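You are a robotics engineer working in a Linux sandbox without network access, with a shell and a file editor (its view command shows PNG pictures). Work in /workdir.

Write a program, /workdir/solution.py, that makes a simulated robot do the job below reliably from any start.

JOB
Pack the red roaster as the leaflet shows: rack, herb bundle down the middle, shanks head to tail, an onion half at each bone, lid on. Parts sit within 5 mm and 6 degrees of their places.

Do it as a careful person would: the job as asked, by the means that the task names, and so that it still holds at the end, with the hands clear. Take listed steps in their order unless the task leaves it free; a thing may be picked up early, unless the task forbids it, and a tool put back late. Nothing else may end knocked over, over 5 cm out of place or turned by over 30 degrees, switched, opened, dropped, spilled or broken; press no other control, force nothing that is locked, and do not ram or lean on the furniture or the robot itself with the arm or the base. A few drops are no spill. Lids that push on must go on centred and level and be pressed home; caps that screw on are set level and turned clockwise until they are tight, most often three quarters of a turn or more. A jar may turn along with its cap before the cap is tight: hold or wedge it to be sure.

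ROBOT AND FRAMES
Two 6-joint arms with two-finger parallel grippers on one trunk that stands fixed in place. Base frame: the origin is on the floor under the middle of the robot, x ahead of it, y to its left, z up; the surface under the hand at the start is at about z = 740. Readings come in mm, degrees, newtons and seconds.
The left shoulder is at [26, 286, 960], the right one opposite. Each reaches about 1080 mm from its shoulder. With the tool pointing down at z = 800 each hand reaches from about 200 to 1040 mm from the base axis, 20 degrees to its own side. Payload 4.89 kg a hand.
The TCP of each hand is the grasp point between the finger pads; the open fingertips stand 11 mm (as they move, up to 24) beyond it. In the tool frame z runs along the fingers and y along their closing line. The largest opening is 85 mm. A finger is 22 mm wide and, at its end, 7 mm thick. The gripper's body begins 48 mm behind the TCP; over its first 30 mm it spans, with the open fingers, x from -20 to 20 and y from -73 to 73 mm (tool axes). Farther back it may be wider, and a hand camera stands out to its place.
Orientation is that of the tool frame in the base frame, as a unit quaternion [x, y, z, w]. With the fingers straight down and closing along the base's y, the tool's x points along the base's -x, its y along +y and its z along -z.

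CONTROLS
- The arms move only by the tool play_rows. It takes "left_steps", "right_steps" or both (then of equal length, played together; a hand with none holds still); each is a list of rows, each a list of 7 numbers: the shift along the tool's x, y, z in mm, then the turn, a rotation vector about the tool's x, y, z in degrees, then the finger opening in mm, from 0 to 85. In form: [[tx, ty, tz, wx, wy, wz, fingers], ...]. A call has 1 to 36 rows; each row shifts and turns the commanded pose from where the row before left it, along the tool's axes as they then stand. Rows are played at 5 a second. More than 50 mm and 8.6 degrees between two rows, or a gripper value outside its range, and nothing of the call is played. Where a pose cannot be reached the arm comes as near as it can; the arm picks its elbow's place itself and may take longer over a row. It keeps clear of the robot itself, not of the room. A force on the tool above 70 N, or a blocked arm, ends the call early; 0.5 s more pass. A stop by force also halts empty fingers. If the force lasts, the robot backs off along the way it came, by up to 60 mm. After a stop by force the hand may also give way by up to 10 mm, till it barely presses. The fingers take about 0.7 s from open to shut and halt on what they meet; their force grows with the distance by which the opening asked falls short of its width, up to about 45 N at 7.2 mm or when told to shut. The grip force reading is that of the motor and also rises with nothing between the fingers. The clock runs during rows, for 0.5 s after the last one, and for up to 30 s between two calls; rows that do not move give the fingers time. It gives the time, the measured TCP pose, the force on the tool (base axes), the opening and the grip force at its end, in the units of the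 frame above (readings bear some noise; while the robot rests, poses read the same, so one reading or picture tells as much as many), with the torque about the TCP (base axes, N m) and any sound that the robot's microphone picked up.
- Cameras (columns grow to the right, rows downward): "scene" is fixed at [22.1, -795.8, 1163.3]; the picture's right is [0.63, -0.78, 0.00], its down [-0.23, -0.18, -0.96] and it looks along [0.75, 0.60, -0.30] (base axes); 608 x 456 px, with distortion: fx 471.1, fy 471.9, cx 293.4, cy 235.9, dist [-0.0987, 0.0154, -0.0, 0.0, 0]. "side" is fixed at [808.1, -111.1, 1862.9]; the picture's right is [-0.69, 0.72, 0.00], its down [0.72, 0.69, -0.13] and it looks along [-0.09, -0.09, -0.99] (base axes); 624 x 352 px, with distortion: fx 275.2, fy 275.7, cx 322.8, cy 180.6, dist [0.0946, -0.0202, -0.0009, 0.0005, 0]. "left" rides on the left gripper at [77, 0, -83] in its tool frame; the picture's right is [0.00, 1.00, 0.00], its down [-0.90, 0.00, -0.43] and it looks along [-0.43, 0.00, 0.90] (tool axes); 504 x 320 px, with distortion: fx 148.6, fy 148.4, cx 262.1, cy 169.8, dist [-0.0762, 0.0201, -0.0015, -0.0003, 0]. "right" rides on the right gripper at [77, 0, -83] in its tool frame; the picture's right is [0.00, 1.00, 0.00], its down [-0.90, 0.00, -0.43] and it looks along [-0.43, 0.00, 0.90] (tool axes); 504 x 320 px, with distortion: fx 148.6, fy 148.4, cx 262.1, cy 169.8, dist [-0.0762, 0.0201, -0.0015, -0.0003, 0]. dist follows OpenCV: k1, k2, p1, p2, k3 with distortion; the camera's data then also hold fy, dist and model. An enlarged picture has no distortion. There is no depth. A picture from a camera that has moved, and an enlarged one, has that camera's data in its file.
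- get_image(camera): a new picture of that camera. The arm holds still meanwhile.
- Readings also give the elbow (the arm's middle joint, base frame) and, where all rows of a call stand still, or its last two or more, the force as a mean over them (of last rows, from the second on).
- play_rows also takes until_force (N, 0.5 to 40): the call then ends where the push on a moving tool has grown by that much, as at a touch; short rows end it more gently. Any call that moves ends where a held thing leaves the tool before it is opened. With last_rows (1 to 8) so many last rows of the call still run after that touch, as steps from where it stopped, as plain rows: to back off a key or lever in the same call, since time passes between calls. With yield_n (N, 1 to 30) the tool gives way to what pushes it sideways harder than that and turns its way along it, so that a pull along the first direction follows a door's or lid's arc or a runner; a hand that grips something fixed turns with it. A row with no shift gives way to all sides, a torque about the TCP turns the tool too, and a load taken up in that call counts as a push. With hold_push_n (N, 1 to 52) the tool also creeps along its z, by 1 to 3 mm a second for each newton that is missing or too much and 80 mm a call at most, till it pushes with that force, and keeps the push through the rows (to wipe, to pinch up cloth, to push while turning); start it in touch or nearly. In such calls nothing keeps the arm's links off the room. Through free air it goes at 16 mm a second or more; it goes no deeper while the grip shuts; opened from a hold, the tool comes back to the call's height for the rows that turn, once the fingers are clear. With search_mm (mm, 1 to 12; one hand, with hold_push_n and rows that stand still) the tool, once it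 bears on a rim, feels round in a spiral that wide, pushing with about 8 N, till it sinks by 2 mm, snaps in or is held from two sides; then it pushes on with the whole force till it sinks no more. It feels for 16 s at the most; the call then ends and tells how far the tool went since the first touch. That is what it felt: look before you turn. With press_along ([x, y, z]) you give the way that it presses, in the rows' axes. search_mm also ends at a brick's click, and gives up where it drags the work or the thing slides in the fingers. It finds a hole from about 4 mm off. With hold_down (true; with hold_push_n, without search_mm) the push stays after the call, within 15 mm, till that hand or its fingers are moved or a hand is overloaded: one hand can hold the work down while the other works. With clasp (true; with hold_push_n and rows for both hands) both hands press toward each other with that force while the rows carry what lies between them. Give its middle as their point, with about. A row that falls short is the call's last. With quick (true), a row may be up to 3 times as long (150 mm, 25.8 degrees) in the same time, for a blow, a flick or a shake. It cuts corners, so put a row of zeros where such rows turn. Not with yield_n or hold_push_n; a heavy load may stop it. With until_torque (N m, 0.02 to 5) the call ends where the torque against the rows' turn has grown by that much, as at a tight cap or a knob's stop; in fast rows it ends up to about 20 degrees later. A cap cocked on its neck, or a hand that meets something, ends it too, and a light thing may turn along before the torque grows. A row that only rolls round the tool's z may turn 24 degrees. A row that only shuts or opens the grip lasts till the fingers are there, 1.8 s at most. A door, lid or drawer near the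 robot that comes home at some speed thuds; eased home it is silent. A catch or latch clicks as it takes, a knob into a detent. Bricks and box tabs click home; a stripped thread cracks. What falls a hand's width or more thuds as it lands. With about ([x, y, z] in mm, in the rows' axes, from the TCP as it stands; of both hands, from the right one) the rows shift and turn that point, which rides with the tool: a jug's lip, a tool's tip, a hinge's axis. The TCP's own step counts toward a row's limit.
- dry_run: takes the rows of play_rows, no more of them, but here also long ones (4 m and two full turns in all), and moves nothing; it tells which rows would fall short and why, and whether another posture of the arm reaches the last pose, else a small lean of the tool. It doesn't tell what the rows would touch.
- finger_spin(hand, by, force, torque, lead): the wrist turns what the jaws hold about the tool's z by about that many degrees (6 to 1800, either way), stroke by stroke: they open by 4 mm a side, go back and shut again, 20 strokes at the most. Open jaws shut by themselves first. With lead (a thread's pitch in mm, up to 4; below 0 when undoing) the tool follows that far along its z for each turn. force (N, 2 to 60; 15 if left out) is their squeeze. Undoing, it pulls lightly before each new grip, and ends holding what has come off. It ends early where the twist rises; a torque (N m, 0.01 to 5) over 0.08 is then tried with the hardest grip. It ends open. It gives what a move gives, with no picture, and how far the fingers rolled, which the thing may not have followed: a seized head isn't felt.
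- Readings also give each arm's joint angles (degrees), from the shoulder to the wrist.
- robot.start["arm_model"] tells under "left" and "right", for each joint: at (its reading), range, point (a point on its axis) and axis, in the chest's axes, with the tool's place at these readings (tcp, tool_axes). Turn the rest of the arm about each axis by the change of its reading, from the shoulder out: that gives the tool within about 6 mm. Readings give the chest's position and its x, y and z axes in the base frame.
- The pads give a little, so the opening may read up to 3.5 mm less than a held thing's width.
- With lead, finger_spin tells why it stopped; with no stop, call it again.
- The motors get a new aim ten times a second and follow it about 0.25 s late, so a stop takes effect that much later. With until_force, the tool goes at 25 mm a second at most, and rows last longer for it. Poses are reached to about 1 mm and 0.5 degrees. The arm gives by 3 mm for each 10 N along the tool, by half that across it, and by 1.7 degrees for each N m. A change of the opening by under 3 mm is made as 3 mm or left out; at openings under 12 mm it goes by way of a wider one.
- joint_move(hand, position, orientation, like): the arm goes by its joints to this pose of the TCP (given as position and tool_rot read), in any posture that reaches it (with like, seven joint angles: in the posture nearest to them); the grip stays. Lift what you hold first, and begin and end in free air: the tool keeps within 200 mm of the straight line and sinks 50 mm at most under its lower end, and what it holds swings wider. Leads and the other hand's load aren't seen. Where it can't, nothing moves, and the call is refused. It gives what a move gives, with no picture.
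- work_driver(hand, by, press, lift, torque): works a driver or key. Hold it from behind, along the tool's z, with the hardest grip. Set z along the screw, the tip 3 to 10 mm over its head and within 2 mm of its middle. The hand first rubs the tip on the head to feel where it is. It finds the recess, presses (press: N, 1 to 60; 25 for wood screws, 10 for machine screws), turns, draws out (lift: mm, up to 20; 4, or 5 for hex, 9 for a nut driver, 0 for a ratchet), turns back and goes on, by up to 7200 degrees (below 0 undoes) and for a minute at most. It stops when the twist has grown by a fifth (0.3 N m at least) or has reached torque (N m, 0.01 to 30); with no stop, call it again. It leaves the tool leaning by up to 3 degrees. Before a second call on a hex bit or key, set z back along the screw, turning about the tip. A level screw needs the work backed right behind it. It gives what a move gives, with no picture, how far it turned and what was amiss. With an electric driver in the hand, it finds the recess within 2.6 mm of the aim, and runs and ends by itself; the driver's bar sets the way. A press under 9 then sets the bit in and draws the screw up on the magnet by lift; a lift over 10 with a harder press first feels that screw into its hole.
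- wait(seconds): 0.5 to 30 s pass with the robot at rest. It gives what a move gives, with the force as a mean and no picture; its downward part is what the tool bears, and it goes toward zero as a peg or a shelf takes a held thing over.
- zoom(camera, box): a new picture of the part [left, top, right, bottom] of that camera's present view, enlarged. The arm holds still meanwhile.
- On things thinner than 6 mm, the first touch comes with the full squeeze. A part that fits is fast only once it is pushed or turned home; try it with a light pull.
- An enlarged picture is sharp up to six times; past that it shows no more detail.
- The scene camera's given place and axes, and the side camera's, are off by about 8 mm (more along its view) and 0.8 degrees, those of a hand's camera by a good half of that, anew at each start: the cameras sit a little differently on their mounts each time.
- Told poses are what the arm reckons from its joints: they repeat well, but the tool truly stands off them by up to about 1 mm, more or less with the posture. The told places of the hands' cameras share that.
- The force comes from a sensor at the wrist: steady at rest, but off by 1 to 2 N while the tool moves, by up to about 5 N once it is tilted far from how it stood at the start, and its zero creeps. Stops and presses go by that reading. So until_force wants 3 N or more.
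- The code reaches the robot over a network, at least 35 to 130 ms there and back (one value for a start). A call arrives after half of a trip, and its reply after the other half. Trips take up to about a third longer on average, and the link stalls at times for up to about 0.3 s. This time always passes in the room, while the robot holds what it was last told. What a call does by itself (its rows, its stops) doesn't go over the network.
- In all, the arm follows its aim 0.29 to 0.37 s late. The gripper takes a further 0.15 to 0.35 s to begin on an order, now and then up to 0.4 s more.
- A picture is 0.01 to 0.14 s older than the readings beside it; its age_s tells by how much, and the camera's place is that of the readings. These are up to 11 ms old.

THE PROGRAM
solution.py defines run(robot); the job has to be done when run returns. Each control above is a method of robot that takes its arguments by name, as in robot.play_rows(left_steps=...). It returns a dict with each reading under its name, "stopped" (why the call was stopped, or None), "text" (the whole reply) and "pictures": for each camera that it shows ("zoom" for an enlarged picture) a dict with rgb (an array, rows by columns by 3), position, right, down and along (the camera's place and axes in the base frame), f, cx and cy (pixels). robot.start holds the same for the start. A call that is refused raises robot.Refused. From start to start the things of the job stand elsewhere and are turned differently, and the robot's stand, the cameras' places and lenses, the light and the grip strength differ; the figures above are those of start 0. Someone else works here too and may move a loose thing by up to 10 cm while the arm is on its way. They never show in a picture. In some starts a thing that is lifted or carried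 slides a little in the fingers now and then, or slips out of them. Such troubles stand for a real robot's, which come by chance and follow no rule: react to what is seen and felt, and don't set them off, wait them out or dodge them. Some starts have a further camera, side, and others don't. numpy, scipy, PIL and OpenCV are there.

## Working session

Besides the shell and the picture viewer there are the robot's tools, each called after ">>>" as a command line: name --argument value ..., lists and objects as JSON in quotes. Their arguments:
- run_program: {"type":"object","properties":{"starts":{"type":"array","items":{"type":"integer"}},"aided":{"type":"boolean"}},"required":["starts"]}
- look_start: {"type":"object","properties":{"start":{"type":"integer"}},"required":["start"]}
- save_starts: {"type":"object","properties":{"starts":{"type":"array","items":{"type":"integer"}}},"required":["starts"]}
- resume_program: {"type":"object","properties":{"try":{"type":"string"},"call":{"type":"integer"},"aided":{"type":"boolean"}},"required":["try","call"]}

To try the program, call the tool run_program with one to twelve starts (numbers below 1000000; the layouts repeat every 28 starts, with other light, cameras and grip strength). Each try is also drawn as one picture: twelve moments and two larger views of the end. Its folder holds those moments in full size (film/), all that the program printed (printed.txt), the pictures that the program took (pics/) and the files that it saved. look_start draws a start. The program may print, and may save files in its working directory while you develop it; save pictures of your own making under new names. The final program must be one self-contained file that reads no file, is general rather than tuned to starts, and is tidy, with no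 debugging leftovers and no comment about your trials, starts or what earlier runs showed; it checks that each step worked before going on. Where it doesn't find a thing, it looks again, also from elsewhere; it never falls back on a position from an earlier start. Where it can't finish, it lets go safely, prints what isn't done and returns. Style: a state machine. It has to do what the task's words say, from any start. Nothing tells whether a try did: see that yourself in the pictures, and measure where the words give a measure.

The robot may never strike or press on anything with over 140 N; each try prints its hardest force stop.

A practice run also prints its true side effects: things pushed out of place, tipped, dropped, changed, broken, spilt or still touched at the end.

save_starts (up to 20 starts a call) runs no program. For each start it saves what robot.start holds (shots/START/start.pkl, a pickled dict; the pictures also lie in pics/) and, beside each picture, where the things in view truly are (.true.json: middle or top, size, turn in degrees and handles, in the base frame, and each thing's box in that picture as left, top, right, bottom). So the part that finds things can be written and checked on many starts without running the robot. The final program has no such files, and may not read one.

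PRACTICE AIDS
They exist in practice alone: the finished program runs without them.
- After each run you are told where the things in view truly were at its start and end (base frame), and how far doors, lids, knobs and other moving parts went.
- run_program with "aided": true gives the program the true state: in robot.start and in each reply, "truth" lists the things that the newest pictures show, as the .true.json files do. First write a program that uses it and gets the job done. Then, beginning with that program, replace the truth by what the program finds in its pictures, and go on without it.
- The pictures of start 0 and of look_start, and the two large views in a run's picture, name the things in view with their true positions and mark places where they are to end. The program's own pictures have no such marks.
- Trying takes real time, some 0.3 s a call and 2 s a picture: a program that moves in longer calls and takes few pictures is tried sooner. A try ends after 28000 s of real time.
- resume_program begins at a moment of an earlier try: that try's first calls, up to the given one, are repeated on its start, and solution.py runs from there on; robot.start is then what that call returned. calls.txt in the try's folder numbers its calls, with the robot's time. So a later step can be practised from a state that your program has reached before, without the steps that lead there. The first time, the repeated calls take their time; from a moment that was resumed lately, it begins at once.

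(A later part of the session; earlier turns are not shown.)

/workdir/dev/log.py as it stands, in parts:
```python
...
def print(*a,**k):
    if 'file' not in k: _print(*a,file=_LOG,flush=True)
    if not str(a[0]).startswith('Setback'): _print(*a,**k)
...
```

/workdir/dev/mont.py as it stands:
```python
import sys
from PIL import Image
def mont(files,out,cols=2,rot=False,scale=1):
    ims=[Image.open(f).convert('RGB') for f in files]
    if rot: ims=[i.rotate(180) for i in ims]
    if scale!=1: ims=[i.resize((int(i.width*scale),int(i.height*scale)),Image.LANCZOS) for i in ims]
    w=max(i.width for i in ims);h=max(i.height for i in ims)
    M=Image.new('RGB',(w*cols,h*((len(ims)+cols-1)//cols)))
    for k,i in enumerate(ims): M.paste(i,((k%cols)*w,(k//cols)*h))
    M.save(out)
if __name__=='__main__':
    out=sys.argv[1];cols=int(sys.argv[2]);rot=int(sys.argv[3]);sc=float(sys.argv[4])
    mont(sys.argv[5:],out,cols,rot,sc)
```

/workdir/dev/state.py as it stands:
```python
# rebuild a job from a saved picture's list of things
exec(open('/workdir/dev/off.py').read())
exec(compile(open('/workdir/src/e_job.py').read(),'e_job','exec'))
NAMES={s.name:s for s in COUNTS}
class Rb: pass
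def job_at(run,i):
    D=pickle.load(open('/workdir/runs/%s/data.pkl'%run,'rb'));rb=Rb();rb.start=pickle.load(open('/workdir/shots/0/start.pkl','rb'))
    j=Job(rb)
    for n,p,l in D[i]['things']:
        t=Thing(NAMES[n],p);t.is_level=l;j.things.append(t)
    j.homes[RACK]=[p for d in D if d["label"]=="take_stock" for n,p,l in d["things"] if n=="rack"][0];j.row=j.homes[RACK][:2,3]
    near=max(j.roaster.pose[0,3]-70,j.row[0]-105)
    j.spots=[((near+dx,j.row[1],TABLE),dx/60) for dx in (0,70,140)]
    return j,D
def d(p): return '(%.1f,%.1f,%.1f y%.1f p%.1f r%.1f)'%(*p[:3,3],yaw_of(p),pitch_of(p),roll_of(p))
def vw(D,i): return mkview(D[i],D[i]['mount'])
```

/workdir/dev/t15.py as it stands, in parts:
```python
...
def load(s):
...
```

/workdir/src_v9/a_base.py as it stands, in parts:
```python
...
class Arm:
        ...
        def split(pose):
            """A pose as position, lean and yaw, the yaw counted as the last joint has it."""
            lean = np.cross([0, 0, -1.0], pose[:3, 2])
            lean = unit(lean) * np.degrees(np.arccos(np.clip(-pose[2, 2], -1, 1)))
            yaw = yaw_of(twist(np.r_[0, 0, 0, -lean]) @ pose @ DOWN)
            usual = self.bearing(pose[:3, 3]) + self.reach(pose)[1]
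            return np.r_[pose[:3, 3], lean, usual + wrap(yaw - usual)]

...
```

```bash
cd /workdir && python3 dev/mont.py /tmp/m.png 3 0 1 runs/059_start394/pics/{034,036,039,041,044,046,089,091,093}_zoom.png; ls dev; cat runs/059_start394/calls.txt | cut -c1-120 | sed -n 28,60p
```

```text
cal.py
cam.py
carve.py
clear.py
clear2.py
clear3.py
drop.py
ed.py
exp.py
fing.py
fitrim.py
fitshank.py
g.py
g2.py
g3.py
g4.py
g5.py
g6.py
g7.py
grips.py
herbonly.py
holes.py
ik.py
judge.py
leaf.py
leafcam.npy
lib0.py
log.py
mont.py
off.py
orbit0.pkl
rect.py
resume.json
resume.py
shankC.npy
shankR.npy
show.py
solution_016.py
solution_021.py
solution_025.py
solution_029dev.py
state.py
sum.py
t1.py
t10.py
t11.py
t12.py
t13.py
t14.py
t15.py
t16.py
t17.py
t18.out
t18.py
t19.py
t2.py
t20.py
t21.py
t22.py
t3.py
t30.py
t31.py
t32.py
t33.py
t34.py
t35.py
t36.py
t37.py
t38.py
t39.py
t4.py
t40.py
t41.py
t42.py
t43.py
t44.py
t45.py
t46.py
t47.py
t48.pkl
t48.py
t49.py
t5.py
t50.py
t51.py
t52.py
t53.py
t54.py
t55.py
t56.py
t57.py
t58.py
t6.py
t60.py
t61.py
t62.py
t63.py
t7.py
t8.py
t9.py
tab2.py
tex.npy
wall.py
wallout.py
x1.py
x10.py
x11.py
x12.py
x13.py
x14.py
x15.py
x2.py
x3.py
x4.py
x5.py
x6.py
x7.py
x8.py
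x9.py
28 51.3 s play_rows
29 51.4 s zoom
30 58.0 s play_rows
31 58.0 s zoom
32 59.7 s play_rows
33 59.8 s zoom
34 64.4 s play_rows
35 64.5 s zoom
36 66.3 s play_rows
37 66.5 s zoom
38 72.0 s play_rows
39 72.1 s zoom
40 73.5 s play_rows
41 73.6 s zoom
42 75.4 s play_rows
43 75.5 s zoom
44 77.3 s play_rows
45 77.4 s zoom
46 80.3 s play_rows
47 83.5 s play_rows
48 83.7 s zoom
49 89.3 s play_rows
50 91.1 s play_rows
51 93.1 s play_rows
52 95.6 s play_rows
53 95.7 s zoom
54 97.5 s play_rows
55 102.8 s play_rows
56 106.3 s play_rows
57 108.3 s play_rows
58 110.3 s play_rows
59 112.0 s play_rows
60 115.2 s play_rows
```

View /tmp/m.png

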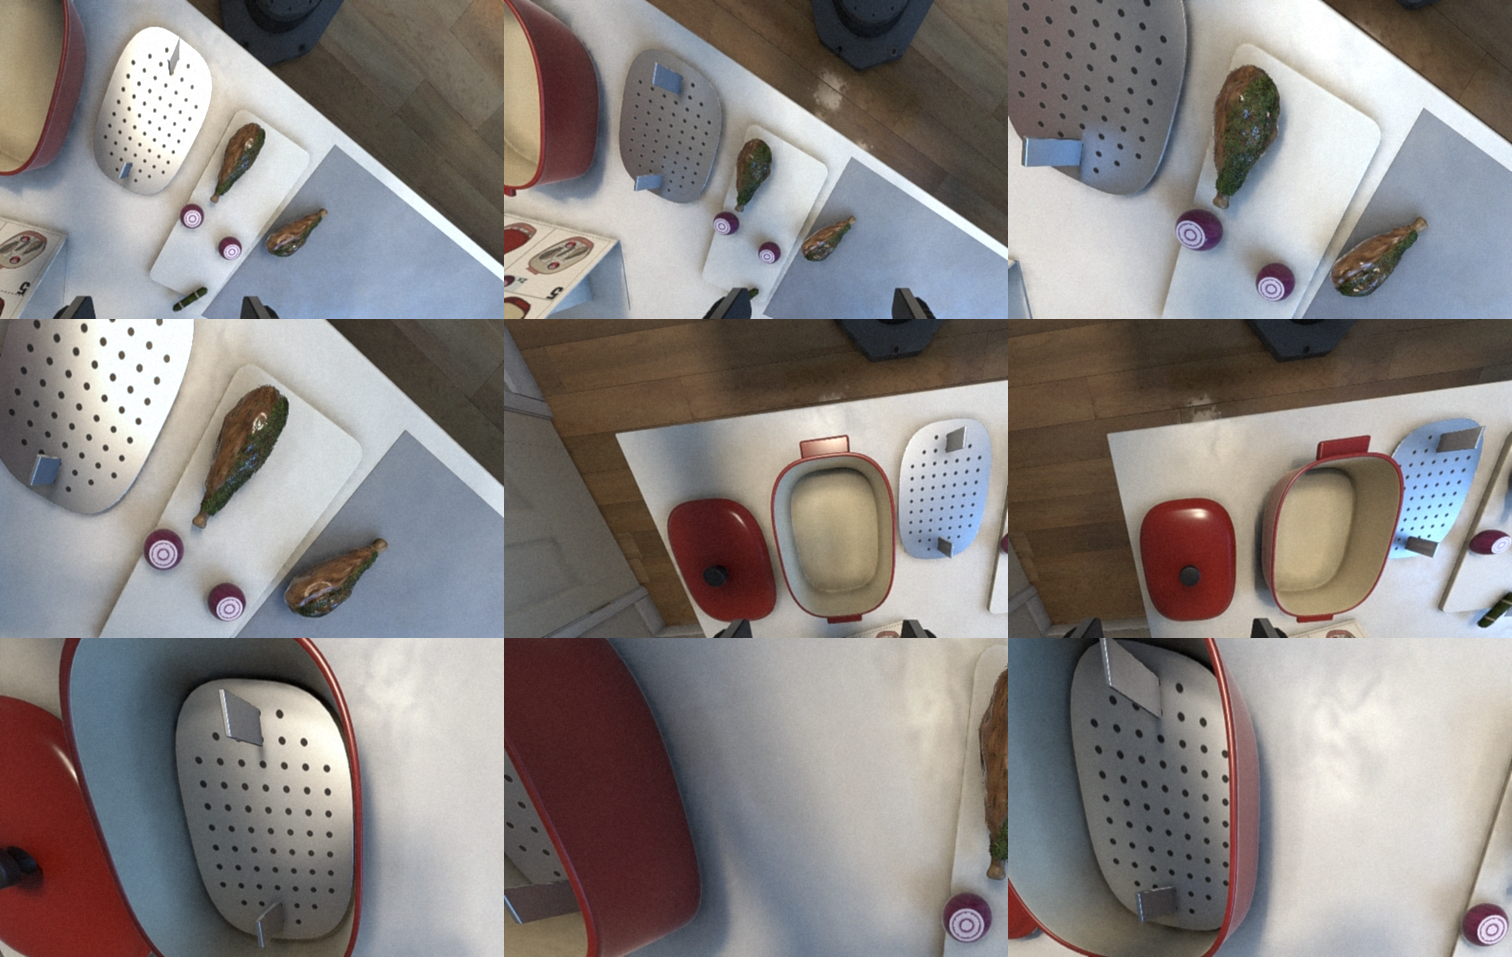

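```bash
cd /workdir && sed -n 460,600p src/c_shapes.py; sed -n 480,720p src/e_job.py
```

```text
    def outline(self, view, pose):
        """The outline of the skin, and the edge of the cut face where skin shows beyond it."""
        points, normals = super().outline(view, pose)
        eye = unit(apply(inverse(pose), view.eye))
        skin = (points[:, 2] < 12) | (eye[2] < 0.1)
        shows = (unit(self.face + [0, 0, 4]) @ eye > 0.25) & (eye[2] > 0.4)
        inward = -curve_normals(view.project(apply(pose, self.face)))
        return np.r_[points[skin], self.face[shows]], np.r_[normals[skin], inward[shows]]

    def maps(self, image, pace):
        purple = purpleness(image)
        pink = ramp(np.add(*hues(image)), 0.06, 0.16) * cv2.dilate(purple, disc(25 / pace))
        return pink * (1 - redness(image)), purple

    def likeness(self, views, pose):
        """How well the pictures show pale flesh on the cut face, and dark skin elsewhere."""
        matches = [np.zeros(1)]
        for view in views:
            skin = self.silhouette(view, pose)[0]
            shown = skin * view.free > 0
            if apply(inverse(pose), view.eye)[2] > self.rest:
                fill_hull(skin, view.project(apply(pose, self.face)), 0)
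            if shown.any():
                light = np.log(view.colour[shown][:, 1] + 6)
                flesh = ramp(light - np.percentile(light, 20), 0.6, 1.0)
                matches.append(np.abs(flesh - skin[shown]))
        return np.concatenate(matches).mean()

    def merit(self, views, pose, share):
        """Upside down it looks much as it does at a steep lean, in which it would not rest."""
        odds = 1.09 if tilt_of(pose) > 179 else 1.0
        return super().merit(views, pose, share) * self.likeness(views, pose) ** 4 * odds

    def measure(self, views, guess):
        """Where the guess does not fit well, the onion half may have toppled."""
        fits = [self.fit(views, guess, self.leeway)]
        if self.merit(views, *fits[0]) < 0.4:
            leeway = (40, 40, 40, 40, 40, 0.02)
            for tilt, yaw in [(0, 0), (180, 0), *itertools.product((60, 120), range(0, 360, 60))]:
                pose = level(*guess[:3, 3], yaw) @ turn_y(tilt)
                fits.append(self.fit(views, pose, leeway))
                fits.append(self.fit(views, self.rested(views, pose), leeway, (7, 5, 4, 3, 2.5)))
        pose = self.best(views, fits)[0]
        if tilt_of(pose) > 90:
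            upturned = self.rested(views, placed(DOWN, pose[:3, 3]))
            fits.append(self.fit(views, upturned, (40, 40, 3, 0.02, 0.02, 0.02)))
        return self.best(views, fits)

    def layings(self, pose):
        """Let go at under 60 degrees it falls onto its base; from upside down it takes two goes."""
        tilt = tilt_of(pose)
        if tilt < 30:
            return super().layings(pose)
        costs = ({0: 0.0, 20: 0.5, 35: 1.5, 48: 3.5, 62: 12.0, 120: 15.0} if tilt < 135 else
                 {112: 0.0, 122: 1.0, 180: 15.0})
        return [(turn_y(sign * rest), cost) for rest, cost in costs.items() for sign in (1, -1)]

    def grips(self, pose):
        """The higher the fingertips, the more room they leave and the less sure is their hold.

        Toppled, it is taken across its skin from any side, or by its two faces.
        """
        if tilt_of(pose) >= 30:
            return ([pinch((0, 0, -5), 45.5, depth, 0, pitch, 0, 0.4 * (8 - depth))
                     for depth, pitch in itertools.product((8, 3), range(-180, 180, 8))]
                    + [pinch((0, 0, 0), 28.5, depth, 0, 90, yaw, 2 - 0.4 * depth)
                       for depth, yaw in itertools.product((2, -2, -5), (-90, 90))])
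        heights = (5, 45.5, 0.0), (10, 45.0, 0.3), (12, 44.3, 1.2), (15, 42.5, 4.5)
        return [pinch((along, 0, -6), width, 8 - height, lean, pitch, yaw, cost + 0.05 * along)
                for (height, width, cost), (pitch, along), lean, yaw in itertools.product(
                    heights, ((0, 0), (-5, 0), (-10, 4), (-24, 0)), (0, -4, 4), (0, 180))]


class Herb(Food):
    """x runs along the bundle."""

    name, slack, rest, band, bite, squeeze = "herb bundle", 1.5, 9.0, (4, 18), 4.5, 8.0
    leeway = (40, 40, 40, 0.02, 20, 40)
    rings = ((-45, 4.0), (-41, 6.8), (-36, 8.8), (36, 8.8), (41, 6.8), (45, 4.0))

    @staticmethod
    def pallors(red, green, blue):
        return [np.minimum(green, blue), 60 * (red + 4) / (green + 4)]

    def maps(self, image, pace):
        brown = brownness(image, pace)
        green = brown * ramp(np.add(*hues(image)), -0.2, -0.4)
        return brown * cv2.dilate(green, disc(4 / pace)), brown

    def layings(self, pose):
        """Level, or sloping as it lies."""
        slope = abs(pitch_of(pose))
        angles = (0, slope, -slope) if slope > self.level_tilt else (0,)
        return [(turn_y(angle), 0.1 * abs(angle)) for angle in angles]

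    def grips(self, pose):
        """Square across it; or, at the end of the arm's reach, slanting at its near end."""
        square = [pinch((along, 0, 0), 19.5, depth, lean, pitch,
                        cost=0.06 * abs(along) + 0.5 * (5 - depth) + (lean / 14) ** 2)
                  for along, lean, pitch, depth in itertools.product(
                      (0, -12, 12, -24, 24), range(-21, 22, 7), range(-40, 41, 10), (5, 2.5, 0))]
        far = [pinch((along, 0, 0), 19.5, depth, 0, pitch, cost=cost + 0.04 * abs(skew), skew=skew)
               for (along, cost), (pitch, depth), skew in itertools.product(
                   ((-22, 4), (-29, 6)), ((-30, 1), (-38, 0), (-46, -1), (-54, -2), (-62, -2)),
                   range(-45, 46, 15))]
        return square + far


ROASTER, LID, RACK, SHANK, ONION, HERB = Roaster(), Lid(), Rack(), Shank(), Onion(), Herb()
            raise GiveUp("too many attempts")
        if len(self.filled) > self.most_filled:
            self.most_filled, self.mishaps = len(self.filled), 0
        shape = empty[0].shape
        self.slots = [slot for slot in empty if slot.shape is shape]
        later = SLOTS[SLOTS.index(self.slots[-1]) + 1:]
        for slot in later:
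            if slot.shape is not shape:
                self.filled.pop(slot.name, None)
        loose = [thing for thing in self.things if thing not in self.filled.values()]
        strays = [thing for thing in self.contents() if thing in loose]
        if strays:
            strays.sort(key=lambda thing: thing.shape.rest - thing.pose[2, 3]
                        + 6 * (thing.shape is shape))
            return self.line_up(strays, self.contents())
        if self.lacks(shape) and self.fruitless.count(shape) < 2:
            return self.search
        wanted = sorted((thing for thing in loose if thing.shape is shape),
                        key=lambda thing: gap(thing.pose, self.roaster.pose))
        if not wanted:
            raise GiveUp(f"no {shape.name} is to be seen")
        return self.line_up(wanted[:1], loose)

    def search(self):
        """Look in the roaster, round it and all over the table for the part that is needed next."""
        shape, middle = self.slots[0].shape, self.roaster.pose[:2, 3]
        foot = apply(self.roaster.pose, [(0, 100, 0), (-135, 0, 0), (0, -100, 0), (135, 0, 0)])
        self.seek(shape, [(middle, 110, 8), (middle, 110, 22)])
        self.seek(shape, [(place, 110) for place in foot[:, :2]])
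        self.seek_everywhere(shape)
        if self.lacks(shape):
            self.fruitless.append(shape)
        return self.inspect

    def line_up(self, wanted, neighbours):
        """Line up the things that should be moved, then the food that may be in their way."""
        def away(thing):
            return gap(thing.pose, wanted[0].pose)

        self.line = wanted + sorted((thing for thing in neighbours if thing not in wanted
                                     and not thing.shape.firm and away(thing) < 110), key=away)
        self.queue = [thing for thing in self.line if len(thing.bumps) < 6]
        return self.aim

    def aim(self):
        """Turn to the next thing in the queue, and rank the arms for it."""
        if not self.queue:
            return self.nudge
        thing = self.thing = self.queue.pop(0)
        first = self.right if thing.shape.firm else self.nearer_arm(thing.pose[:3, 3])
        self.arms = [first, self.left if first is self.right else self.right]
        return self.measure

    def nudge(self):
        """Nothing in the line can be gripped: push a piece of food toward free room."""
        for thing in self.line:
            thing.bumps = []
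        food = [thing for thing in self.line if not thing.shape.firm]
        for thing in sorted(food, key=lambda thing: (thing.nudges, thing.shape.rest)):
            is_inside = self.in_roaster(thing.pose)
            self.use(self.right if is_inside else self.nearer_arm(thing.pose[:3, 3]))
            target = self.roaster.pose if is_inside else shift(*self.spots[0][0])
            plan = plan_nudge(self.arm, thing, self.others(thing), target, self.mishaps)
            if plan:
                thing.nudges += 1
                self.push(*plan)
                break
        raise Retry(f"no grip on the {self.line[0].shape.name}")

    def measure(self):
        """Look closely at the thing, with the camera of the arm that is to take it."""
        thing, shape = self.thing, self.thing.shape
        if self.in_roaster(thing.pose):
            thing.corrections += 1
            self.arms = [self.right]
            self.use(self.right)
            return self.make_plan
        views = self.look_twice(self.arms[0], thing.pose[:3, 3], shape.size + 25,
                                max(230, 190 + shape.size), 20 if shape.firm else 25)
        before = thing.pose
        if not self.refit(thing, views):
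            if len(self.arms) == 1:         # the other camera has just shown it
                return self.aim
            self.forget(thing)
            print(f"The {shape.name} is not where it was.")
            return self.take_stock
        if gap(before, thing.pose) > 15:
            return self.choose
        if shape.firm and thing.is_level and thing.pose[2, 3] < TABLE + 20:
            self.homes[shape] = thing.pose
        return self.make_plan

    def make_plan(self):
        """Plan to take the thing to its slot if it is due, else to a spare place."""
        arm, thing, shape = self.arms[0], self.thing, self.thing.shape
        others = self.others(thing)
        places = [self.roaster.pose @ slot.pose for slot in self.slots if slot.shape is shape]
        goals = [stance(shape, place @ turn, 0.005 * gap(thing.pose, place))
                 for place in places for turn in shape.turns()]
        is_ready = shape is RACK or (not self.covers(thing) if shape is LID else thing.is_level)
        self.plan = None
        if goals and is_ready and arm is self.right and thing not in self.filled.values():
            self.plan = plan_transfer(arm, thing, goals, others, self.mishaps)
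            self.mishaps += self.plan is None and thing.is_staged
        if not self.plan:
            self.plan = plan_transfer(arm, thing, self.spare_places(), others, self.mishaps)
        if self.plan:
            return self.grasp
        self.arms.pop(0)
        return self.measure if self.arms else self.aim

    def grasp(self):
        """Close the fingers on the thing, and check their opening and their force."""
        arm, thing, plan = self.arm, self.thing, self.plan
        shape, (entry, hold, _) = thing.shape, plan.grip
        tool = plan.start @ entry.tool
        arm.asked = entry.width + 2 * plan.pick_margin
        arm.go(self.hover(backed(tool)))
        self.feel_for(backed(tool), step=4.0, until_force=6.0)
        self.check_thing()
        self.feel_for(tool, step=2.5, until_force=5.0)
        if shape is HERB:
            self.sink_fingers(hold.width)
        if shape.firm:
            arm.fingers(0)
        else:
            self.close_on_food(hold.width)
        if not self.holds() or not hold.width - 9 < arm.opening < entry.width + 6:
            thing.bumps.extend(fingertips(arm.pose, arm.opening))
            raise Retry(f"the fingers have not closed on the {shape.name} as they should")
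        x, _, z = (inverse(arm.pose) @ tool)[:3, 3]     # along y the fingers have centred it
        self.in_hand = shift(x, 0, z) @ inverse(hold.tool)
        return self.carry

    def carry(self):
        """Bring the thing over its goal, and see that both are still as they were."""
        arm, thing, shape = self.arm, self.thing, self.thing.shape
        is_raised = thing.is_level and thing.pose[2, 3] - shape.rest > TABLE + BOARD / 2
        if is_raised and not shape.firm and not self.in_roaster(thing.pose):
            self.spots.append(((*thing.pose[:2, 3], TABLE + BOARD), 3.0))
        self.vacate(thing)
        thing.bumps = []
        self.lift()
        self.check_hold()
        arm.go(self.hover(self.plan.goal @ inverse(self.in_hand)), step=30, turn=6)
        self.check_hold()
        thing.pose = arm.pose @ self.in_hand
        if shape is not LID:
            self.check_load()
        if not shape.firm and self.in_roaster(self.plan.goal):
            self.check_roaster()
        self.alarms = 0
        return self.set_down

    def set_down(self):
        """Lower the thing until it rests. In the roaster it is let go only at its right height."""
        packing = self.in_roaster(self.plan.goal)
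        height = self.feel_down(self.plan.goal @ inverse(self.in_hand))
        if packing and height > (6 if self.thing.shape is LID else 8):
            raise Retry(f"the {self.thing.shape.name} met something over its place")
        self.let_go(self.plan.put_margin)
        self.thing.is_staged = not packing
        is_near = packing or self.in_roaster(self.plan.start) or self.thing.shape.firm
        return self.inspect if is_near else self.choose

    def recover(self):
        """Get the hand empty and clear, and doubt what was near it."""
        if len(self.calibrated) < 2:
            return self.find_rack
        self.empty_hand()
        self.mishaps += 1
        return self.take_stock

    def finish(self):
        """Leave the hands empty and clear of everything."""
        self.empty_hand()
        self.arm.park()


def run(robot):
    Job(robot).run()
```

```bash
cd /workdir && cat dev/log.py dev/resume.py; cat dev/t63.py dev/t62.py; cat runs/059_start394/pics/034_zoom.json
```

```text
# ---- development logging
import pickle, time as _time, os as _os
from PIL import Image as _Image
np.set_printoptions(linewidth=200,suppress=True,precision=1)
_LOG=open('log.txt','w')
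def log(*a): print(*a,file=_LOG,flush=True)
_print=print
def print(*a,**k):
    if 'file' not in k: _print(*a,file=_LOG,flush=True)
    if not str(a[0]).startswith('Setback'): _print(*a,**k)
_K={'red roaster':ROASTER,'red roaster lid':LID,'seared lamb shank':SHANK,'red onion half':ONION,'herb bundle':HERB,'roasting rack':RACK}
_S=dict(truth=[],n=0,clock=0,pics=[],calls=0,state='')
def _tpose(t):
    c=list(t['centre']);n=t['name']
    if 'roaster' in n: c[2]=t['foot_top_z'][0]
    if 'rack' in n: c[2]=t['foot_top_z'][0]+PLATE
    return level(*c,t['yaw']+(0 if 'shank' in n else 90))
def _d(p): return '(%.1f,%.1f,%.1f y%.1f p%.1f r%.1f)'%(*p[:3,3],yaw_of(p),pitch_of(p),roll_of(p))
def _vs(shape,p):
    T=[t for t in _S['truth'] if _K.get(t['name']) is shape]
    if not T: return ''
    t=min(T,key=lambda t:gap(_tpose(t),p));q=_tpose(t)
    return ' ERR(%.1f,%.1f,%.1f y%.1f t%d)'%(*(p-q)[:3,3],wrap(yaw_of(p)-yaw_of(q),shape.period) if shape is not ONION else 0,t['tilt'])
class _Robot:
    def __init__(s,r): s.r=r;s.start=r.start;s.Refused=r.Refused
    def zoom(s,**k):
        r=s.r.zoom(**k);_S['truth']=r.get('truth',_S['truth']);_S['last']=r['pictures']['zoom'];_S['calls']+=1;return r
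    def play_rows(s,**k):
        r=s.r.play_rows(**k);_S['truth']=r.get('truth',_S['truth']);_S['clock']=r['clock'];_S['calls']+=1
        a='left' if 'left_steps' in k else 'right';rows=np.array(k[a+'_steps'])
        if 'until_force' in k or 'hold_push_n' in k or r['stopped'] or not rows[:,:6].any():
            log('    #%d'%_S['calls'],a[0],len(rows),'rows ask %.1f'%rows[-1,6],'->',r[a+'_position'],'F',r[a+'_ft_force'],'w',r[a+'_width'],'f',r[a+'_finger_force'],(r['stopped'] or '')[:90])
        if r['stopped'] and 'left the tool' in r['stopped'] and _S.get('lift'): log('    SLIP after %.1fs moved'%(r['clock']-_S['lift'][0]),np.subtract(r[a+'_position'],_S['lift'][1]),_S['state'])
        snd=[l for l in r['text'].split('\n') if 'sound' in l or 'heard' in l]
        if snd: log('    SOUND',snd)
        return r
    def __getattr__(s,n): return getattr(s.r,n)
_pic=Arm.picture
def _picture(s,points):
    v=_pic(s,points);v.index=len(_S['pics'])
    _S['pics'].append(dict(label=_S['state'],arm=s.name,camera=s.camera,opening=s.opening,picture=_S['last'],truth=_S['truth'],mount=s.mount,things=[(t.shape.name,t.pose,t.is_level) for t in _S['job'].things]))
    return v
Arm.picture=_picture
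def _wrap_state(name):
    f=getattr(Job,name)
    def g(s,*a):
        _S['state']=name;log('%s t=%.0f call %d pic %d'%(name.upper(),_S['clock'],_S['calls'],len(_S['pics'])),s.thing.shape.name if s.thing else '',s.arm.name)
        if name=='carry': _S['lift']=(_S['clock'],s.arm.pose[:3,3])
        r=f(s,*a)
        if name=='calibrate':
            for arm in s.calibrated: log('   mount',arm.name,np.round(untwist(arm.mount),2).tolist())
        if name=='take_stock':
            for t in s.things: log('   stock',t.shape.name,_d(t.pose))
        if name=='inspect':
            log('   roaster',_d(s.roaster.pose),_vs(ROASTER,s.roaster.pose),'filled',list(s.filled))
            T=[t for t in _S['truth'] if t['name']=='red roaster']
            for t in s.contents():
                o='   in: %s %s'%(t.shape.name,_d(inverse(s.roaster.pose)@t.pose))
                U=[u for u in _S['truth'] if _K.get(u['name']) is t.shape]
                if T and U: u=min(U,key=lambda u:gap(_tpose(u),t.pose));o+=' TRUE %s t%d'%(_d(inverse(_tpose(T[0]))@_tpose(u)),u['tilt'])
                log(o)
        if name=='make_plan' and s.plan:
            p=s.plan;h=p.grip.hold.tool@DOWN;oth=s.others(s.thing)
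            log('   plan hold',_d(h),'w%.1f'%p.grip.hold.width,'goal',_d(p.goal),'margins',p.pick_margin,p.put_margin,'room %.1f/%.1f'%tuple(hand_room(q@p.grip.hold.tool,p.grip.hold.width+4,0,oth)[0] for q in(p.start,p.goal)))
        if name in('set_down',): log('   let go at',_d(s.thing.pose),_vs(s.thing.shape,s.thing.pose))
        return r
    g.__name__=name;setattr(Job,name,g)
for _n in 'find_rack calibrate take_stock search inspect choose nudge measure make_plan grasp carry set_down put_back recover finish'.split(): _wrap_state(_n)
_refit=Job.refit
def _refit2(s,thing,views):
    ok=_refit(s,thing,views);log('   refit',thing.shape.name,ok,'level' if thing.is_level else 'NOTLEVEL',_d(thing.pose),_vs(thing.shape,thing.pose),'share',_S.get('shares'));return ok
Job.refit=_refit2
_fl=Shape.flattened
def _fl2(s,views,pose,share,supports):
    _S['quiet']=True;r=_fl(s,views,pose,share,supports)
    _S['shares']='%.2f free %s'%(share,_d(pose))+('' if r is None else ' flat %.2f'%s.fit(views,r,FLAT,(2.5,))[1]);_S['quiet']=False;return r
Shape.flattened=_fl2
def _wrap_fit(c):
    f=c.fit
    def g(s,views,guess,*a,**k):
        r=f(s,views,guess,*a,**k)
        if len(views)==1 and _S['state'] in('grasp','carry'): log('   fit1',s.name,'pic',views[0].index,'share %.2f'%r[1],'delta',untwist(inverse(guess)@r[0]),_vs(s,r[0]),'guess',_vs(s,guess))
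        return r
    c.fit=g
_wrap_fit(Shape);_wrap_fit(Rack)
_cal=calibrate
def calibrate(sightings):
    r=_cal(sightings);log('   calib',len(sightings),'miss %.2f'%r[2],_d(r[1]),_vs(RACK,r[1]));return r
_scan=Job.scan
def _scan2(s,point,half,*a):
    n=len(s.things);t0=_time.time();_scan(s,point,half,*a);log('   scan',np.round(point),half,s.arm.name,'%.0fs'%(_time.time()-t0),[t.shape.name+_vs(t.shape,t.pose) for t in s.things[n:]])
Job.scan=_scan2
_fd=Job.feel_down
def _fd2(s,tool):
    h=_fd(s,tool);log('   rests %.1f over; off'%h,untwist(inverse(tool)@s.arm.pose),_vs(s.thing.shape,s.arm.pose@s.in_hand));return h
Job.feel_down=_fd2
def run(robot):
    j=_S['job']=Job(_Robot(robot));t0=_time.time()
    try: j.run()
    finally:
        log('END t=%.0f real %.0f setbacks %d transfers %d pics %d'%(_S['clock'],_time.time()-t0,j.setbacks,j.transfers,len(_S['pics'])))
        pickle.dump(_S['pics'],open('data.pkl','wb'))
_rec=Job.recover
def _rec2(s):
    if s.mishaps>11: raise GiveUp('dev: stuck')
    return _rec(s)
_rec2.__name__='recover';Job.recover=_rec2
MOST_TRANSFERS=36
_draw=Job.push
def _draw2(s,tool,way): log('   draw',_d(tool@DOWN),way);_draw(s,tool,way)
Job.push=_draw2


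# ---- resume harness: rebuild the job's state from the try's own calibration pictures
import json as _json, glob as _glob
def _load_pic(f):
    p=_json.load(open(f[:-4]+'.json'));p['rgb']=np.array(_Image.open(f).convert('RGB'));return p
def _rebuild(j,folder):
    files=sorted(_glob.glob(folder+'/pics/*_zoom.png'),key=lambda f:int(f.split('/')[-1].split('_')[0]))
    v=View(_load_pic(files[0]),j.right)
    pose=RACK.guesses([v],np.array([800,-50,TABLE+PLATE]),220)[0]
    rack=placed(pose,(*pose[:2,3],TABLE+PLATE))
    for arm,fs in((j.right,files[1:6]),(j.left,files[6:11])):
        S=[]
        for f in fs:
            v=View(_load_pic(f),arm);found=find_holes(v,placed(np.eye(4),rack[:3,3]),(150,150))
            if found: S.append((v,*found[1:]))
        arm.mount,rack,miss=_cal(S)
    j.calibrated=[j.left,j.right];j.homes[RACK]=rack;x,y=rack[:2,3]
    j.hints={shape: np.array([x, y - 300] if shape.firm else [x + 20, y + 190]) for shape in COUNTS}
def run(robot):
    cfg=_json.load(open('/workdir/dev/resume.json'))
    now=robot.start
    best=None
    for name in cfg['tries']:
        st=pickle.load(open('/workdir/shots/%s/start.pkl'%name.split('start')[1],'rb'))
        d=np.abs(np.subtract(st['pictures']['scene']['position'],cfg.get('scene',st['pictures']['scene']['position']))).sum()
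        best=(name,st)
    name,st=best
    rb=_Robot(robot);rb.start=st
    j=_S['job']=Job(rb);_rebuild(j,'/workdir/runs/'+name)
    j.left.reading=j.right.reading=now
    j.arm=j.left if np.linalg.norm(np.subtract(now['left_position'],PARKED['left']))>30 else j.right
    j.arm.asked=j.arm.opening
    j.find_rack=j.recover
    if cfg.get('herb'): j.hints[HERB]=np.array(cfg['herb'],float)
    j.hints[RACK]=j.hints[ROASTER]
    ch=j.choose
    def choose():
        if cfg.get('until') in j.filled or j.transfers>7 or j.fruitless or j.mishaps>cfg.get('mishaps',8): return j.finish
        return ch()
    j.choose=choose
    t0=_time.time()
    try: j.run()
    finally:
        log('END t=%.0f real %.0f setbacks %d transfers %d pics %d'%(_S['clock'],_time.time()-t0,j.setbacks,j.transfers,len(_S['pics'])))
        pickle.dump(_S['pics'],open('data.pkl','wb'))
exec(open('/workdir/dev/state.py').read())
rb=Rb();rb.start=pickle.load(open('/workdir/shots/368/start.pkl','rb'))
j=Job(rb);a=j.left;print(a.shoulder)
for lean in (20,30,40,45,50,55,60):
    g=pinch((0,0,0),19.5,0,0,-lean);o=[]
    for up in (0,70):
        for r in np.arange(1130,900,-1.0):
            P=level(*(a.shoulder[:2]+r*np.array([np.cos(-.2),np.sin(-.2)])),749+up,np.degrees(-.2))
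            if a.reaches(P@g.hold.tool): o.append(r);break
    pts=apply(level(0,0,9)@g.hold.tool,gripper_points(24));k=np.argmin(pts[:,2])
    far=pts[np.linalg.norm(pts,axis=1)>45]
    print(lean,o,'lowest %.1f'%pts[k,2],'body %.1f'%far[:,2].min(),'wrist',a.wrist(P@g.hold.tool)[:,2]-70)
exec(open('/workdir/dev/state.py').read())
from multiprocessing import Pool
rb=Rb();rb.start=pickle.load(open('/workdir/shots/368/start.pkl','rb'))
def one(a):
    x,yaw,pitch,z=a
    j=Job(rb)
    R=Thing(ROASTER,level(883,-262,740,0));H=Thing(HERB,level(x,58,z,yaw)@turn_y(pitch))
    O=[Thing(ONION,level(913,151,766)),Thing(ONION,level(912,73,766)),Thing(SHANK,level(791,152,778)),Thing(SHANK,level(790,74,778))]
    j.things=[R,H]+O;j.spots=[((813+dx,-65,TABLE),dx/60) for dx in (0,70,140)];j.thing=H
    for arm in (j.left,j.right):
        p=plan_transfer(arm,H,j.spare_places(),[R]+O,1)
        if p: return '%s%2.0f'%(arm.name[0].upper(),tilt_of(p.start@p.grip.entry.tool@DOWN))
    if 'n' in sys.argv:
        for arm in (j.left,):
            p=plan_nudge(arm,H,[R]+O,shift(813,-65,740),1)
            if p: return 'n%2.0f'%tilt_of(p[0]@DOWN)
    return ' . '
yaws=range(-90,90,15)
with Pool(os.cpu_count()) as P:
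    for pitch,z in ((0,749),(0,761),(16,758)):
        print('pitch',pitch,z,list(yaws))
        for x in range(1020,1111,15):
            print(x,' '.join(P.map(one,[(x,y,pitch,z) for y in yaws])),flush=True)
{"position": [701.2, -24.8, 1146.9], "right": [-0.5089, 0.8608, -0.0007], "down": [0.7805, 0.4616, 0.4217], "along": [0.3633, 0.2141, -0.9067], "f": 217.2, "cx": 176.9, "cy": 265.8, "age_s": 0.019}
```

```bash
cd /workdir && cat > /tmp/w.py <<'E'
import json,glob,numpy as np,sys
d=sys.argv[1];p0=np.array(eval(sys.argv[2]))
for f in sorted(glob.glob(d+'/pics/*_zoom.json')):
    j=json.load(open(f));R=np.array([j['right'],j['down'],j['along']]);l=R@(p0-j['position'])
    u=j['f']*l[:2]/l[2]+[j['cx'],j['cy']]
    if l[2]>0 and -30<u[0]<534 and -30<u[1]<350: print(f.split('/')[-1],np.round(u),'eye',j['position'],'mm/px %.2f'%(l[2]/j['f']))
E
python3 /tmp/w.py runs/059_start394 "[914,136,761]"; cat dev/state.py; cat dev/mont.py
```

```text
004_zoom.json [321. 285.] eye [657.9, -94.4, 1205.8] mm/px 2.08
034_zoom.json [191. 302.] eye [701.2, -24.8, 1146.9] mm/px 2.13
036_zoom.json [239. 303.] eye [562.0, 155.6, 1145.3] mm/px 2.24
046_zoom.json [495. 294.] eye [602.3, -495.2, 1149.6] mm/px 2.08
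049_zoom.json [472. 334.] eye [687.0, -333.8, 1061.0] mm/px 1.68
051_zoom.json [520. 336.] eye [680.5, -225.8, 1062.0] mm/px 1.68
078_zoom.json [470. 337.] eye [686.7, -332.4, 1061.4] mm/px 1.68
080_zoom.json [520. 338.] eye [680.4, -225.3, 1061.6] mm/px 1.68
109_zoom.json [201. 308.] eye [724.0, -19.0, 1076.8] mm/px 1.46
111_zoom.json [257. 308.] eye [619.6, 134.4, 1069.8] mm/px 1.48
118_zoom.json [407. 346.] eye [693.2, -26.2, 1085.4] mm/px 1.54
120_zoom.json [350. 345.] eye [740.8, -204.8, 1085.3] mm/px 1.56
124_zoom.json [160. 305.] eye [715.1, 404.9, 1083.5] mm/px 1.51
126_zoom.json [115. 306.] eye [715.2, 218.5, 1085.4] mm/px 1.52
137_zoom.json [ -1. 294.] eye [398.5, 293.4, 1067.2] mm/px 1.39
141_zoom.json [530. 310.] eye [714.5, -404.6, 1084.8] mm/px 1.52
171_zoom.json [469. 337.] eye [685.7, -333.0, 1061.7] mm/px 1.69
173_zoom.json [521. 335.] eye [680.3, -224.9, 1061.6] mm/px 1.68
201_zoom.json [201. 307.] eye [724.3, -19.1, 1076.1] mm/px 1.47
203_zoom.json [255. 308.] eye [619.3, 134.1, 1070.2] mm/px 1.48
209_zoom.json [408. 345.] eye [693.7, -26.6, 1085.0] mm/px 1.54
212_zoom.json [349. 345.] eye [740.5, -206.0, 1084.5] mm/px 1.58
215_zoom.json [159. 304.] eye [715.7, 406.1, 1082.4] mm/px 1.51
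217_zoom.json [114. 307.] eye [715.0, 218.6, 1084.7] mm/px 1.53
227_zoom.json [ -3. 294.] eye [397.6, 291.7, 1068.5] mm/px 1.38
232_zoom.json [530. 308.] eye [715.2, -405.4, 1085.7] mm/px 1.52
260_zoom.json [468. 335.] eye [685.2, -333.7, 1062.6] mm/px 1.71
262_zoom.json [519. 335.] eye [679.8, -224.8, 1062.5] mm/px 1.69
# rebuild a job from a saved picture's list of things
exec(open('/workdir/dev/off.py').read())
exec(compile(open('/workdir/src/e_job.py').read(),'e_job','exec'))
NAMES={s.name:s for s in COUNTS}
class Rb: pass
def job_at(run,i):
    D=pickle.load(open('/workdir/runs/%s/data.pkl'%run,'rb'));rb=Rb();rb.start=pickle.load(open('/workdir/shots/0/start.pkl','rb'))
    j=Job(rb)
    for n,p,l in D[i]['things']:
        t=Thing(NAMES[n],p);t.is_level=l;j.things.append(t)
    j.homes[RACK]=[p for d in D if d["label"]=="take_stock" for n,p,l in d["things"] if n=="rack"][0];j.row=j.homes[RACK][:2,3]
    near=max(j.roaster.pose[0,3]-70,j.row[0]-105)
    j.spots=[((near+dx,j.row[1],TABLE),dx/60) for dx in (0,70,140)]
    return j,D
def d(p): return '(%.1f,%.1f,%.1f y%.1f p%.1f r%.1f)'%(*p[:3,3],yaw_of(p),pitch_of(p),roll_of(p))
def vw(D,i): return mkview(D[i],D[i]['mount'])
import sys
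from PIL import Image
def mont(files,out,cols=2,rot=False,scale=1):
    ims=[Image.open(f).convert('RGB') for f in files]
    if rot: ims=[i.rotate(180) for i in ims]
    if scale!=1: ims=[i.resize((int(i.width*scale),int(i.height*scale)),Image.LANCZOS) for i in ims]
    w=max(i.width for i in ims);h=max(i.height for i in ims)
    M=Image.new('RGB',(w*cols,h*((len(ims)+cols-1)//cols)))
    for k,i in enumerate(ims): M.paste(i,((k%cols)*w,(k//cols)*h))
    M.save(out)
if __name__=='__main__':
    out=sys.argv[1];cols=int(sys.argv[2]);rot=int(sys.argv[3]);sc=float(sys.argv[4])
    mont(sys.argv[5:],out,cols,rot,sc)
```

```bash
cd /workdir && ls shots | head -80 | tr '\n' ' '; echo; cat > /tmp/rel.py <<'E'
import json,glob,numpy as np
rows=[]
for s in sorted(glob.glob('/workdir/shots/*'),key=lambda s:int(s.split('/')[-1])):
    T={}
    for f in glob.glob(s+'/pics/*.true.json'):
        j=json.load(open(f));j=j if isinstance(j,list) else j.get('things',j)
        for t in j: T.setdefault(t['name'],set()).add(tuple(np.round(t['centre'])))
    if 'roasting rack' not in T: continue
    r=list(T['roasting rack'])[0]
    print(s.split('/')[-1],'rack',r[:2],{k.split()[-1] if 'onion' not in k else 'onion':[(int(p[0]-r[0]),int(p[1]-r[1])) for p in v] for k,v in T.items() if k!='roasting rack'})
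E
python3 /tmp/rel.py | cut -c1-260 | sed 's/np.float64//g' | head -70
```

```text
0 1 10 11 12 13 14 15 16 17 18 19 2 20 21 22 23 24 25 26 27 3 300 363 368 4 5 6 7 8 9 
0 rack ((750.0), (-125.0)) {'roaster': [(2, -199)], 'shank': [(-26, 226), (-27, 148)], 'onion': [(84, 271), (89, 138)], 'bundle': [(220, 247)], 'lid': [(3, -413)], 'board': [(65, 186)]}
1 rack ((751.0), (-132.0)) {'roaster': [(-31, -198)], 'shank': [(-126, 158), (-137, 248)], 'onion': [(-1, 150), (22, 222)], 'bundle': [(143, 150)], 'lid': [(-16, -405)], 'board': [(-6, 181)]}
2 rack ((669.0), (-90.0)) {'roaster': [(49, -188)], 'shank': [(16, 321), (-13, 147)], 'onion': [(90, 134), (106, 230)], 'bundle': [(245, 226)], 'lid': [(85, -411)], 'board': [(77, 190)]}
3 rack ((855.0), (-44.0)) {'roaster': [(-14, -192)], 'shank': [(-103, 241), (-112, 158)], 'onion': [(10, 236), (4, 141)], 'bundle': [(116, 248)], 'lid': [(-53, -397)]}
4 rack ((833.0), (-65.0)) {'roaster': [(50, -197)], 'shank': [(-42, 217), (-43, 139)], 'onion': [(79, 138), (80, 216)], 'bundle': [(216, 135)], 'lid': [(53, -413)]}
5 rack ((724.0), (67.0)) {'roaster': [(64, -202)], 'shank': [(-46, 250), (-49, 145)], 'onion': [(165, 92), (152, 252)], 'bundle': [(259, 120)], 'lid': [(55, -406)], 'board': [(61, 188)]}
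6 rack ((785.0), (-25.0)) {'roaster': [(5, -191)], 'shank': [(-180, 53), (-124, 236)], 'onion': [(33, 211), (31, 134)], 'bundle': [(154, 170)], 'lid': [(-75, -413)], 'board': [(2, 173)]}
7 rack ((885.0), (25.0)) {'roaster': [(-28, -199)], 'shank': [(-74, 141), (-72, 219)], 'onion': [(28, 129), (40, 227)], 'bundle': [(125, 216)], 'lid': [(0, -412)], 'board': [(19, 177)]}
8 rack ((805.0), (-65.0)) {'roaster': [(-52, -209)], 'shank': [(-152, 286), (-112, 129)], 'onion': [(-3, 235), (10, 129)], 'bundle': [(136, 215)], 'lid': [(-44, -417)], 'board': [(-20, 168)]}
9 rack ((783.0), (-128.0)) {'roaster': [(-29, -190)], 'shank': [(-87, 145), (-87, 223)], 'onion': [(17, 220), (35, 145)], 'bundle': [(159, 186)], 'lid': [(41, -399)], 'board': [(5, 184)]}
10 rack ((805.0), (15.0)) {'roaster': [(-26, -191)], 'shank': [(-43, 137), (-88, 222)], 'onion': [(40, 239), (103, 142)], 'bundle': [(119, 252)], 'lid': [(-5, -403)]}
11 rack ((816.0), (18.0)) {'roaster': [(22, -198)], 'shank': [(-87, 137), (-125, 258)], 'onion': [(35, 140), (85, 224)], 'bundle': [(166, 114)], 'lid': [(8, -410)], 'board': [(4, 179)]}
12 rack ((817.0), (-73.0)) {'roaster': [(-26, -195)], 'shank': [(-192, 49), (-112, 216)], 'onion': [(-52, 145), (3, 205)], 'bundle': [(131, 132)], 'lid': [(-30, -407)], 'board': [(-20, 179)]}
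13 rack ((765.0), (21.0)) {'roaster': [(26, -182)], 'shank': [(-123, 156), (-78, 226)], 'onion': [(71, 134), (41, 241)], 'bundle': [(161, 180)], 'lid': [(19, -406)], 'board': [(12, 184)]}
14 rack ((792.0), (23.0)) {'roaster': [(33, -210)], 'shank': [(-62, 150), (-60, 228)], 'onion': [(111, 232), (80, 148)], 'bundle': [(241, 200)], 'lid': [(-20, -420)], 'board': [(31, 187)]}
15 rack ((895.0), (65.0)) {'roaster': [(-46, -194)], 'shank': [(-71, 145), (-69, 223)], 'onion': [(50, 141), (53, 219)], 'bundle': [(126, 161)], 'lid': [(-17, -410)]}
16 rack ((835.0), (-125.0)) {'roaster': [(4, -185)], 'shank': [(-188, 53), (-93, 226)], 'onion': [(42, 206), (42, 128)], 'bundle': [(138, 146)], 'lid': [(-35, -408)], 'board': [(12, 167)]}
17 rack ((822.0), (25.0)) {'roaster': [(-1, -188)], 'shank': [(-78, 145), (-65, 257)], 'onion': [(90, 237), (40, 123)], 'bundle': [(158, 126)], 'lid': [(-41, -420)], 'board': [(13, 186)]}
18 rack ((761.0), (-123.0)) {'roaster': [(12, -192)], 'shank': [(-65, 262), (-69, 138)], 'onion': [(72, 129), (50, 220)], 'bundle': [(170, 235)], 'lid': [(27, -402)], 'board': [(21, 180)]}
19 rack ((853.0), (-22.0)) {'roaster': [(-49, -197)], 'shank': [(-49, 222), (-184, 52)], 'onion': [(30, 138), (28, 216)], 'bundle': [(103, 141)], 'lid': [(-25, -408)], 'board': [(-1, 176)]}
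20 rack ((885.0), (25.0)) {'roaster': [(12, -205)], 'shank': [(-74, 253), (-66, 128)], 'onion': [(56, 132), (39, 222)], 'bundle': [(190, 224)], 'lid': [(-15, -434)]}
21 rack ((760.0), (67.0)) {'roaster': [(1, -187)], 'shank': [(-197, 295), (-118, 153)], 'onion': [(4, 149), (23, 259)], 'bundle': [(170, 164)], 'lid': [(-53, -447)], 'board': [(-24, 189)]}
22 rack ((835.0), (-75.0)) {'roaster': [(17, -187)], 'shank': [(-146, 223), (-92, 139)], 'onion': [(30, 139), (-44, 226)], 'bundle': [(48, 233)], 'lid': [(19, -428)], 'board': [(0, 178)]}
23 rack ((777.0), (-37.0)) {'roaster': [(1, -191)], 'shank': [(-52, 142), (-54, 220)], 'onion': [(57, 257), (114, 142)], 'bundle': [(158, 212)], 'lid': [(-14, -409)], 'board': [(39, 183)]}
24 rack ((785.0), (-25.0)) {'roaster': [(-29, -196)], 'shank': [(-92, 139), (-147, 249)], 'onion': [(31, 252), (48, 129)], 'bundle': [(143, 112)], 'lid': [(-15, -419)], 'board': [(0, 178)]}
25 rack ((831.0), (60.0)) {'roaster': [(26, -187)], 'shank': [(-86, 145), (-104, 249)], 'onion': [(15, 228), (91, 186)], 'bundle': [(191, 174)], 'lid': [(4, -397)], 'board': [(3, 190)]}
26 rack ((863.0), (-27.0)) {'roaster': [(-34, -198)], 'shank': [(-92, 245), (-79, 144)], 'onion': [(62, 137), (65, 224)], 'bundle': [(157, 208)], 'lid': [(-17, -416)], 'board': [(12, 185)]}
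27 rack ((673.0), (-81.0)) {'roaster': [(74, -195)], 'shank': [(-74, 222), (-25, 135)], 'onion': [(100, 146), (97, 212)], 'bundle': [(219, 164)], 'lid': [(-2, -419)], 'board': [(67, 173)]}
300 rack ((885.0), (25.0)) {'roaster': [(12, -205)], 'shank': [(-74, 253), (-66, 128)], 'onion': [(56, 132), (39, 222)], 'bundle': [(190, 224)], 'lid': [(-15, -434)]}
363 rack ((673.0), (-82.0)) {'roaster': [(74, -194)], 'shank': [(-74, 223), (-25, 136)], 'onion': [(100, 147), (97, 213)], 'bundle': [(219, 165)], 'lid': [(-2, -419)], 'board': [(67, 174)]}
368 rack ((833.0), (-65.0)) {'roaster': [(50, -197)], 'shank': [(-42, 217), (-43, 139)], 'onion': [(79, 138), (80, 216)], 'bundle': [(216, 135)], 'lid': [(53, -413)]}
```

```bash
cd /workdir && cat dev/off.py; cat dev/wall.py | head -40; cat dev/tab2.py | head -40
```

```text
import sys,glob,pickle,time,os
from PIL import Image
np_=__import__('numpy');np_.set_printoptions(linewidth=170,suppress=True,precision=2)
exec(open('/workdir/src/a_base.py').read())
for n in ('b_vision','c_shapes','d_plan'):
    if os.path.exists('/workdir/src/%s.py'%n): exec(compile(open('/workdir/src/%s.py'%n).read(),n,'exec'))
class FakeArm: pass
def mkview(d,mount=None):
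    a=FakeArm();a.camera=d['camera'];a.opening=d['opening'];a.mount=np.eye(4) if mount is None else mount
    v=View(d['picture'],a);v.label=d['label'];v.arm=d['arm'];v.truth=d['truth'];return v
def tr(v,name): return [t for t in v.truth if t['name']==name]
SETS=sorted(glob.glob('/workdir/runs/01[34]_*/data.pkl'))
def views(f):
    m=pickle.load(open(f.replace('data.pkl','mount.pkl'),'rb'))
    return [mkview(d,m[d['arm']]) for d in pickle.load(open(f,'rb'))]
def grid(ims,cols,size=None,out='/workdir/pics/m.png'):
    ims=[np.clip(i,0,255).astype(np.uint8) for i in ims];ims=[np.dstack([i]*3) if i.ndim==2 else i for i in ims]
    size=size or ims[0].shape[1::-1];ims=[cv2.resize(i,size,interpolation=cv2.INTER_AREA) for i in ims]
    while len(ims)%cols: ims.append(ims[0]*0)
    Image.fromarray(np.vstack([np.hstack(ims[i:i+cols]) for i in range(0,len(ims),cols)])).save(out)

# ---- saboteur: puts the herb at the wall, drops an onion half in a corner
SLOTS=(SLOTS[0],SLOTS[1],SLOTS[4])
_W=dict(herb=0,onion=0)
_sd=Job.set_down
def _sd2(s):
    g=np.random.default_rng(int(abs(s.right.mount[0,3])*1000)+_W['onion'])
    arm=s.arm;R=s.roaster.pose
    if s.thing.shape is ONION and s.in_roaster(s.plan.goal) and _W['onion']<2:
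        _W['onion']+=1
        sx,sy=g.choice([-1,1],2);p=apply(R,[sx*g.uniform(88,100),sy*g.uniform(8,26),135])
        want=placed(twist([0,0,0,*g.uniform(-25,25,2),0])@s.arm.pose@s.in_hand,p)@inverse(s.in_hand)
        arm.move(arm.within_reach(want));log('    SLIP forced at',apply(inverse(R),(arm.pose@s.in_hand)[:3,3]))
        arm.fingers(arm.opening+14);arm.fingers(40);raise Retry('dropped')
    r=_sd(s)
    if s.thing.shape is HERB and s.in_roaster(s.plan.goal) and _W['herb']<1:
        _W['herb']+=1;sy=g.choice([-1,1]);x=g.uniform(-4,4)
        jaw=pinch((0,0,0),0.,0.).hold.tool
        a=R@level(x,-sy*25,DECK+5,90)@jaw;b=R@level(x+g.uniform(-25,25),sy*53,DECK+5,90)@jaw
        if not arm.reaches(a): a,b=a@turn_z(180),b@turn_z(180)
        arm.asked=0.;arm.go(s.hover(a));arm.go(a,step=10);arm.move(b,step=3,until_force=4);arm.move(shift(*(a-b)[:3,3]*0.1)@arm.pose);s.rise()
        log('    SLIP herb pushed to the wall')
    return r
_sd2.__name__='set_down';Job.set_down=_sd2
import json,glob,pickle,numpy as np
for s in range(28):
    seen={}
    for f in sorted(glob.glob(f'shots/{s}/pics/*.true.json')):
        for t in json.load(open(f))['things']:
            seen[(t['name'],tuple(t['centre']))]=t
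    o=[]
    for k in sorted(seen):
        t=seen[k];c=np.array(t['centre'][:2])
        if 'board' in k[0] or 'leaf' in k[0]: continue
        o.append('%s L%d R%d'%(k[0].split()[-1][:4],np.linalg.norm(c-[60,420]),np.linalg.norm(c-[60,-420])))
    st=pickle.load(open(f'shots/{s}/start.pkl','rb'))
    print(s,' | '.join(o), st['arm_model']['left']['point'][0], st['chest position'], st['pictures']['scene']['position'])
```

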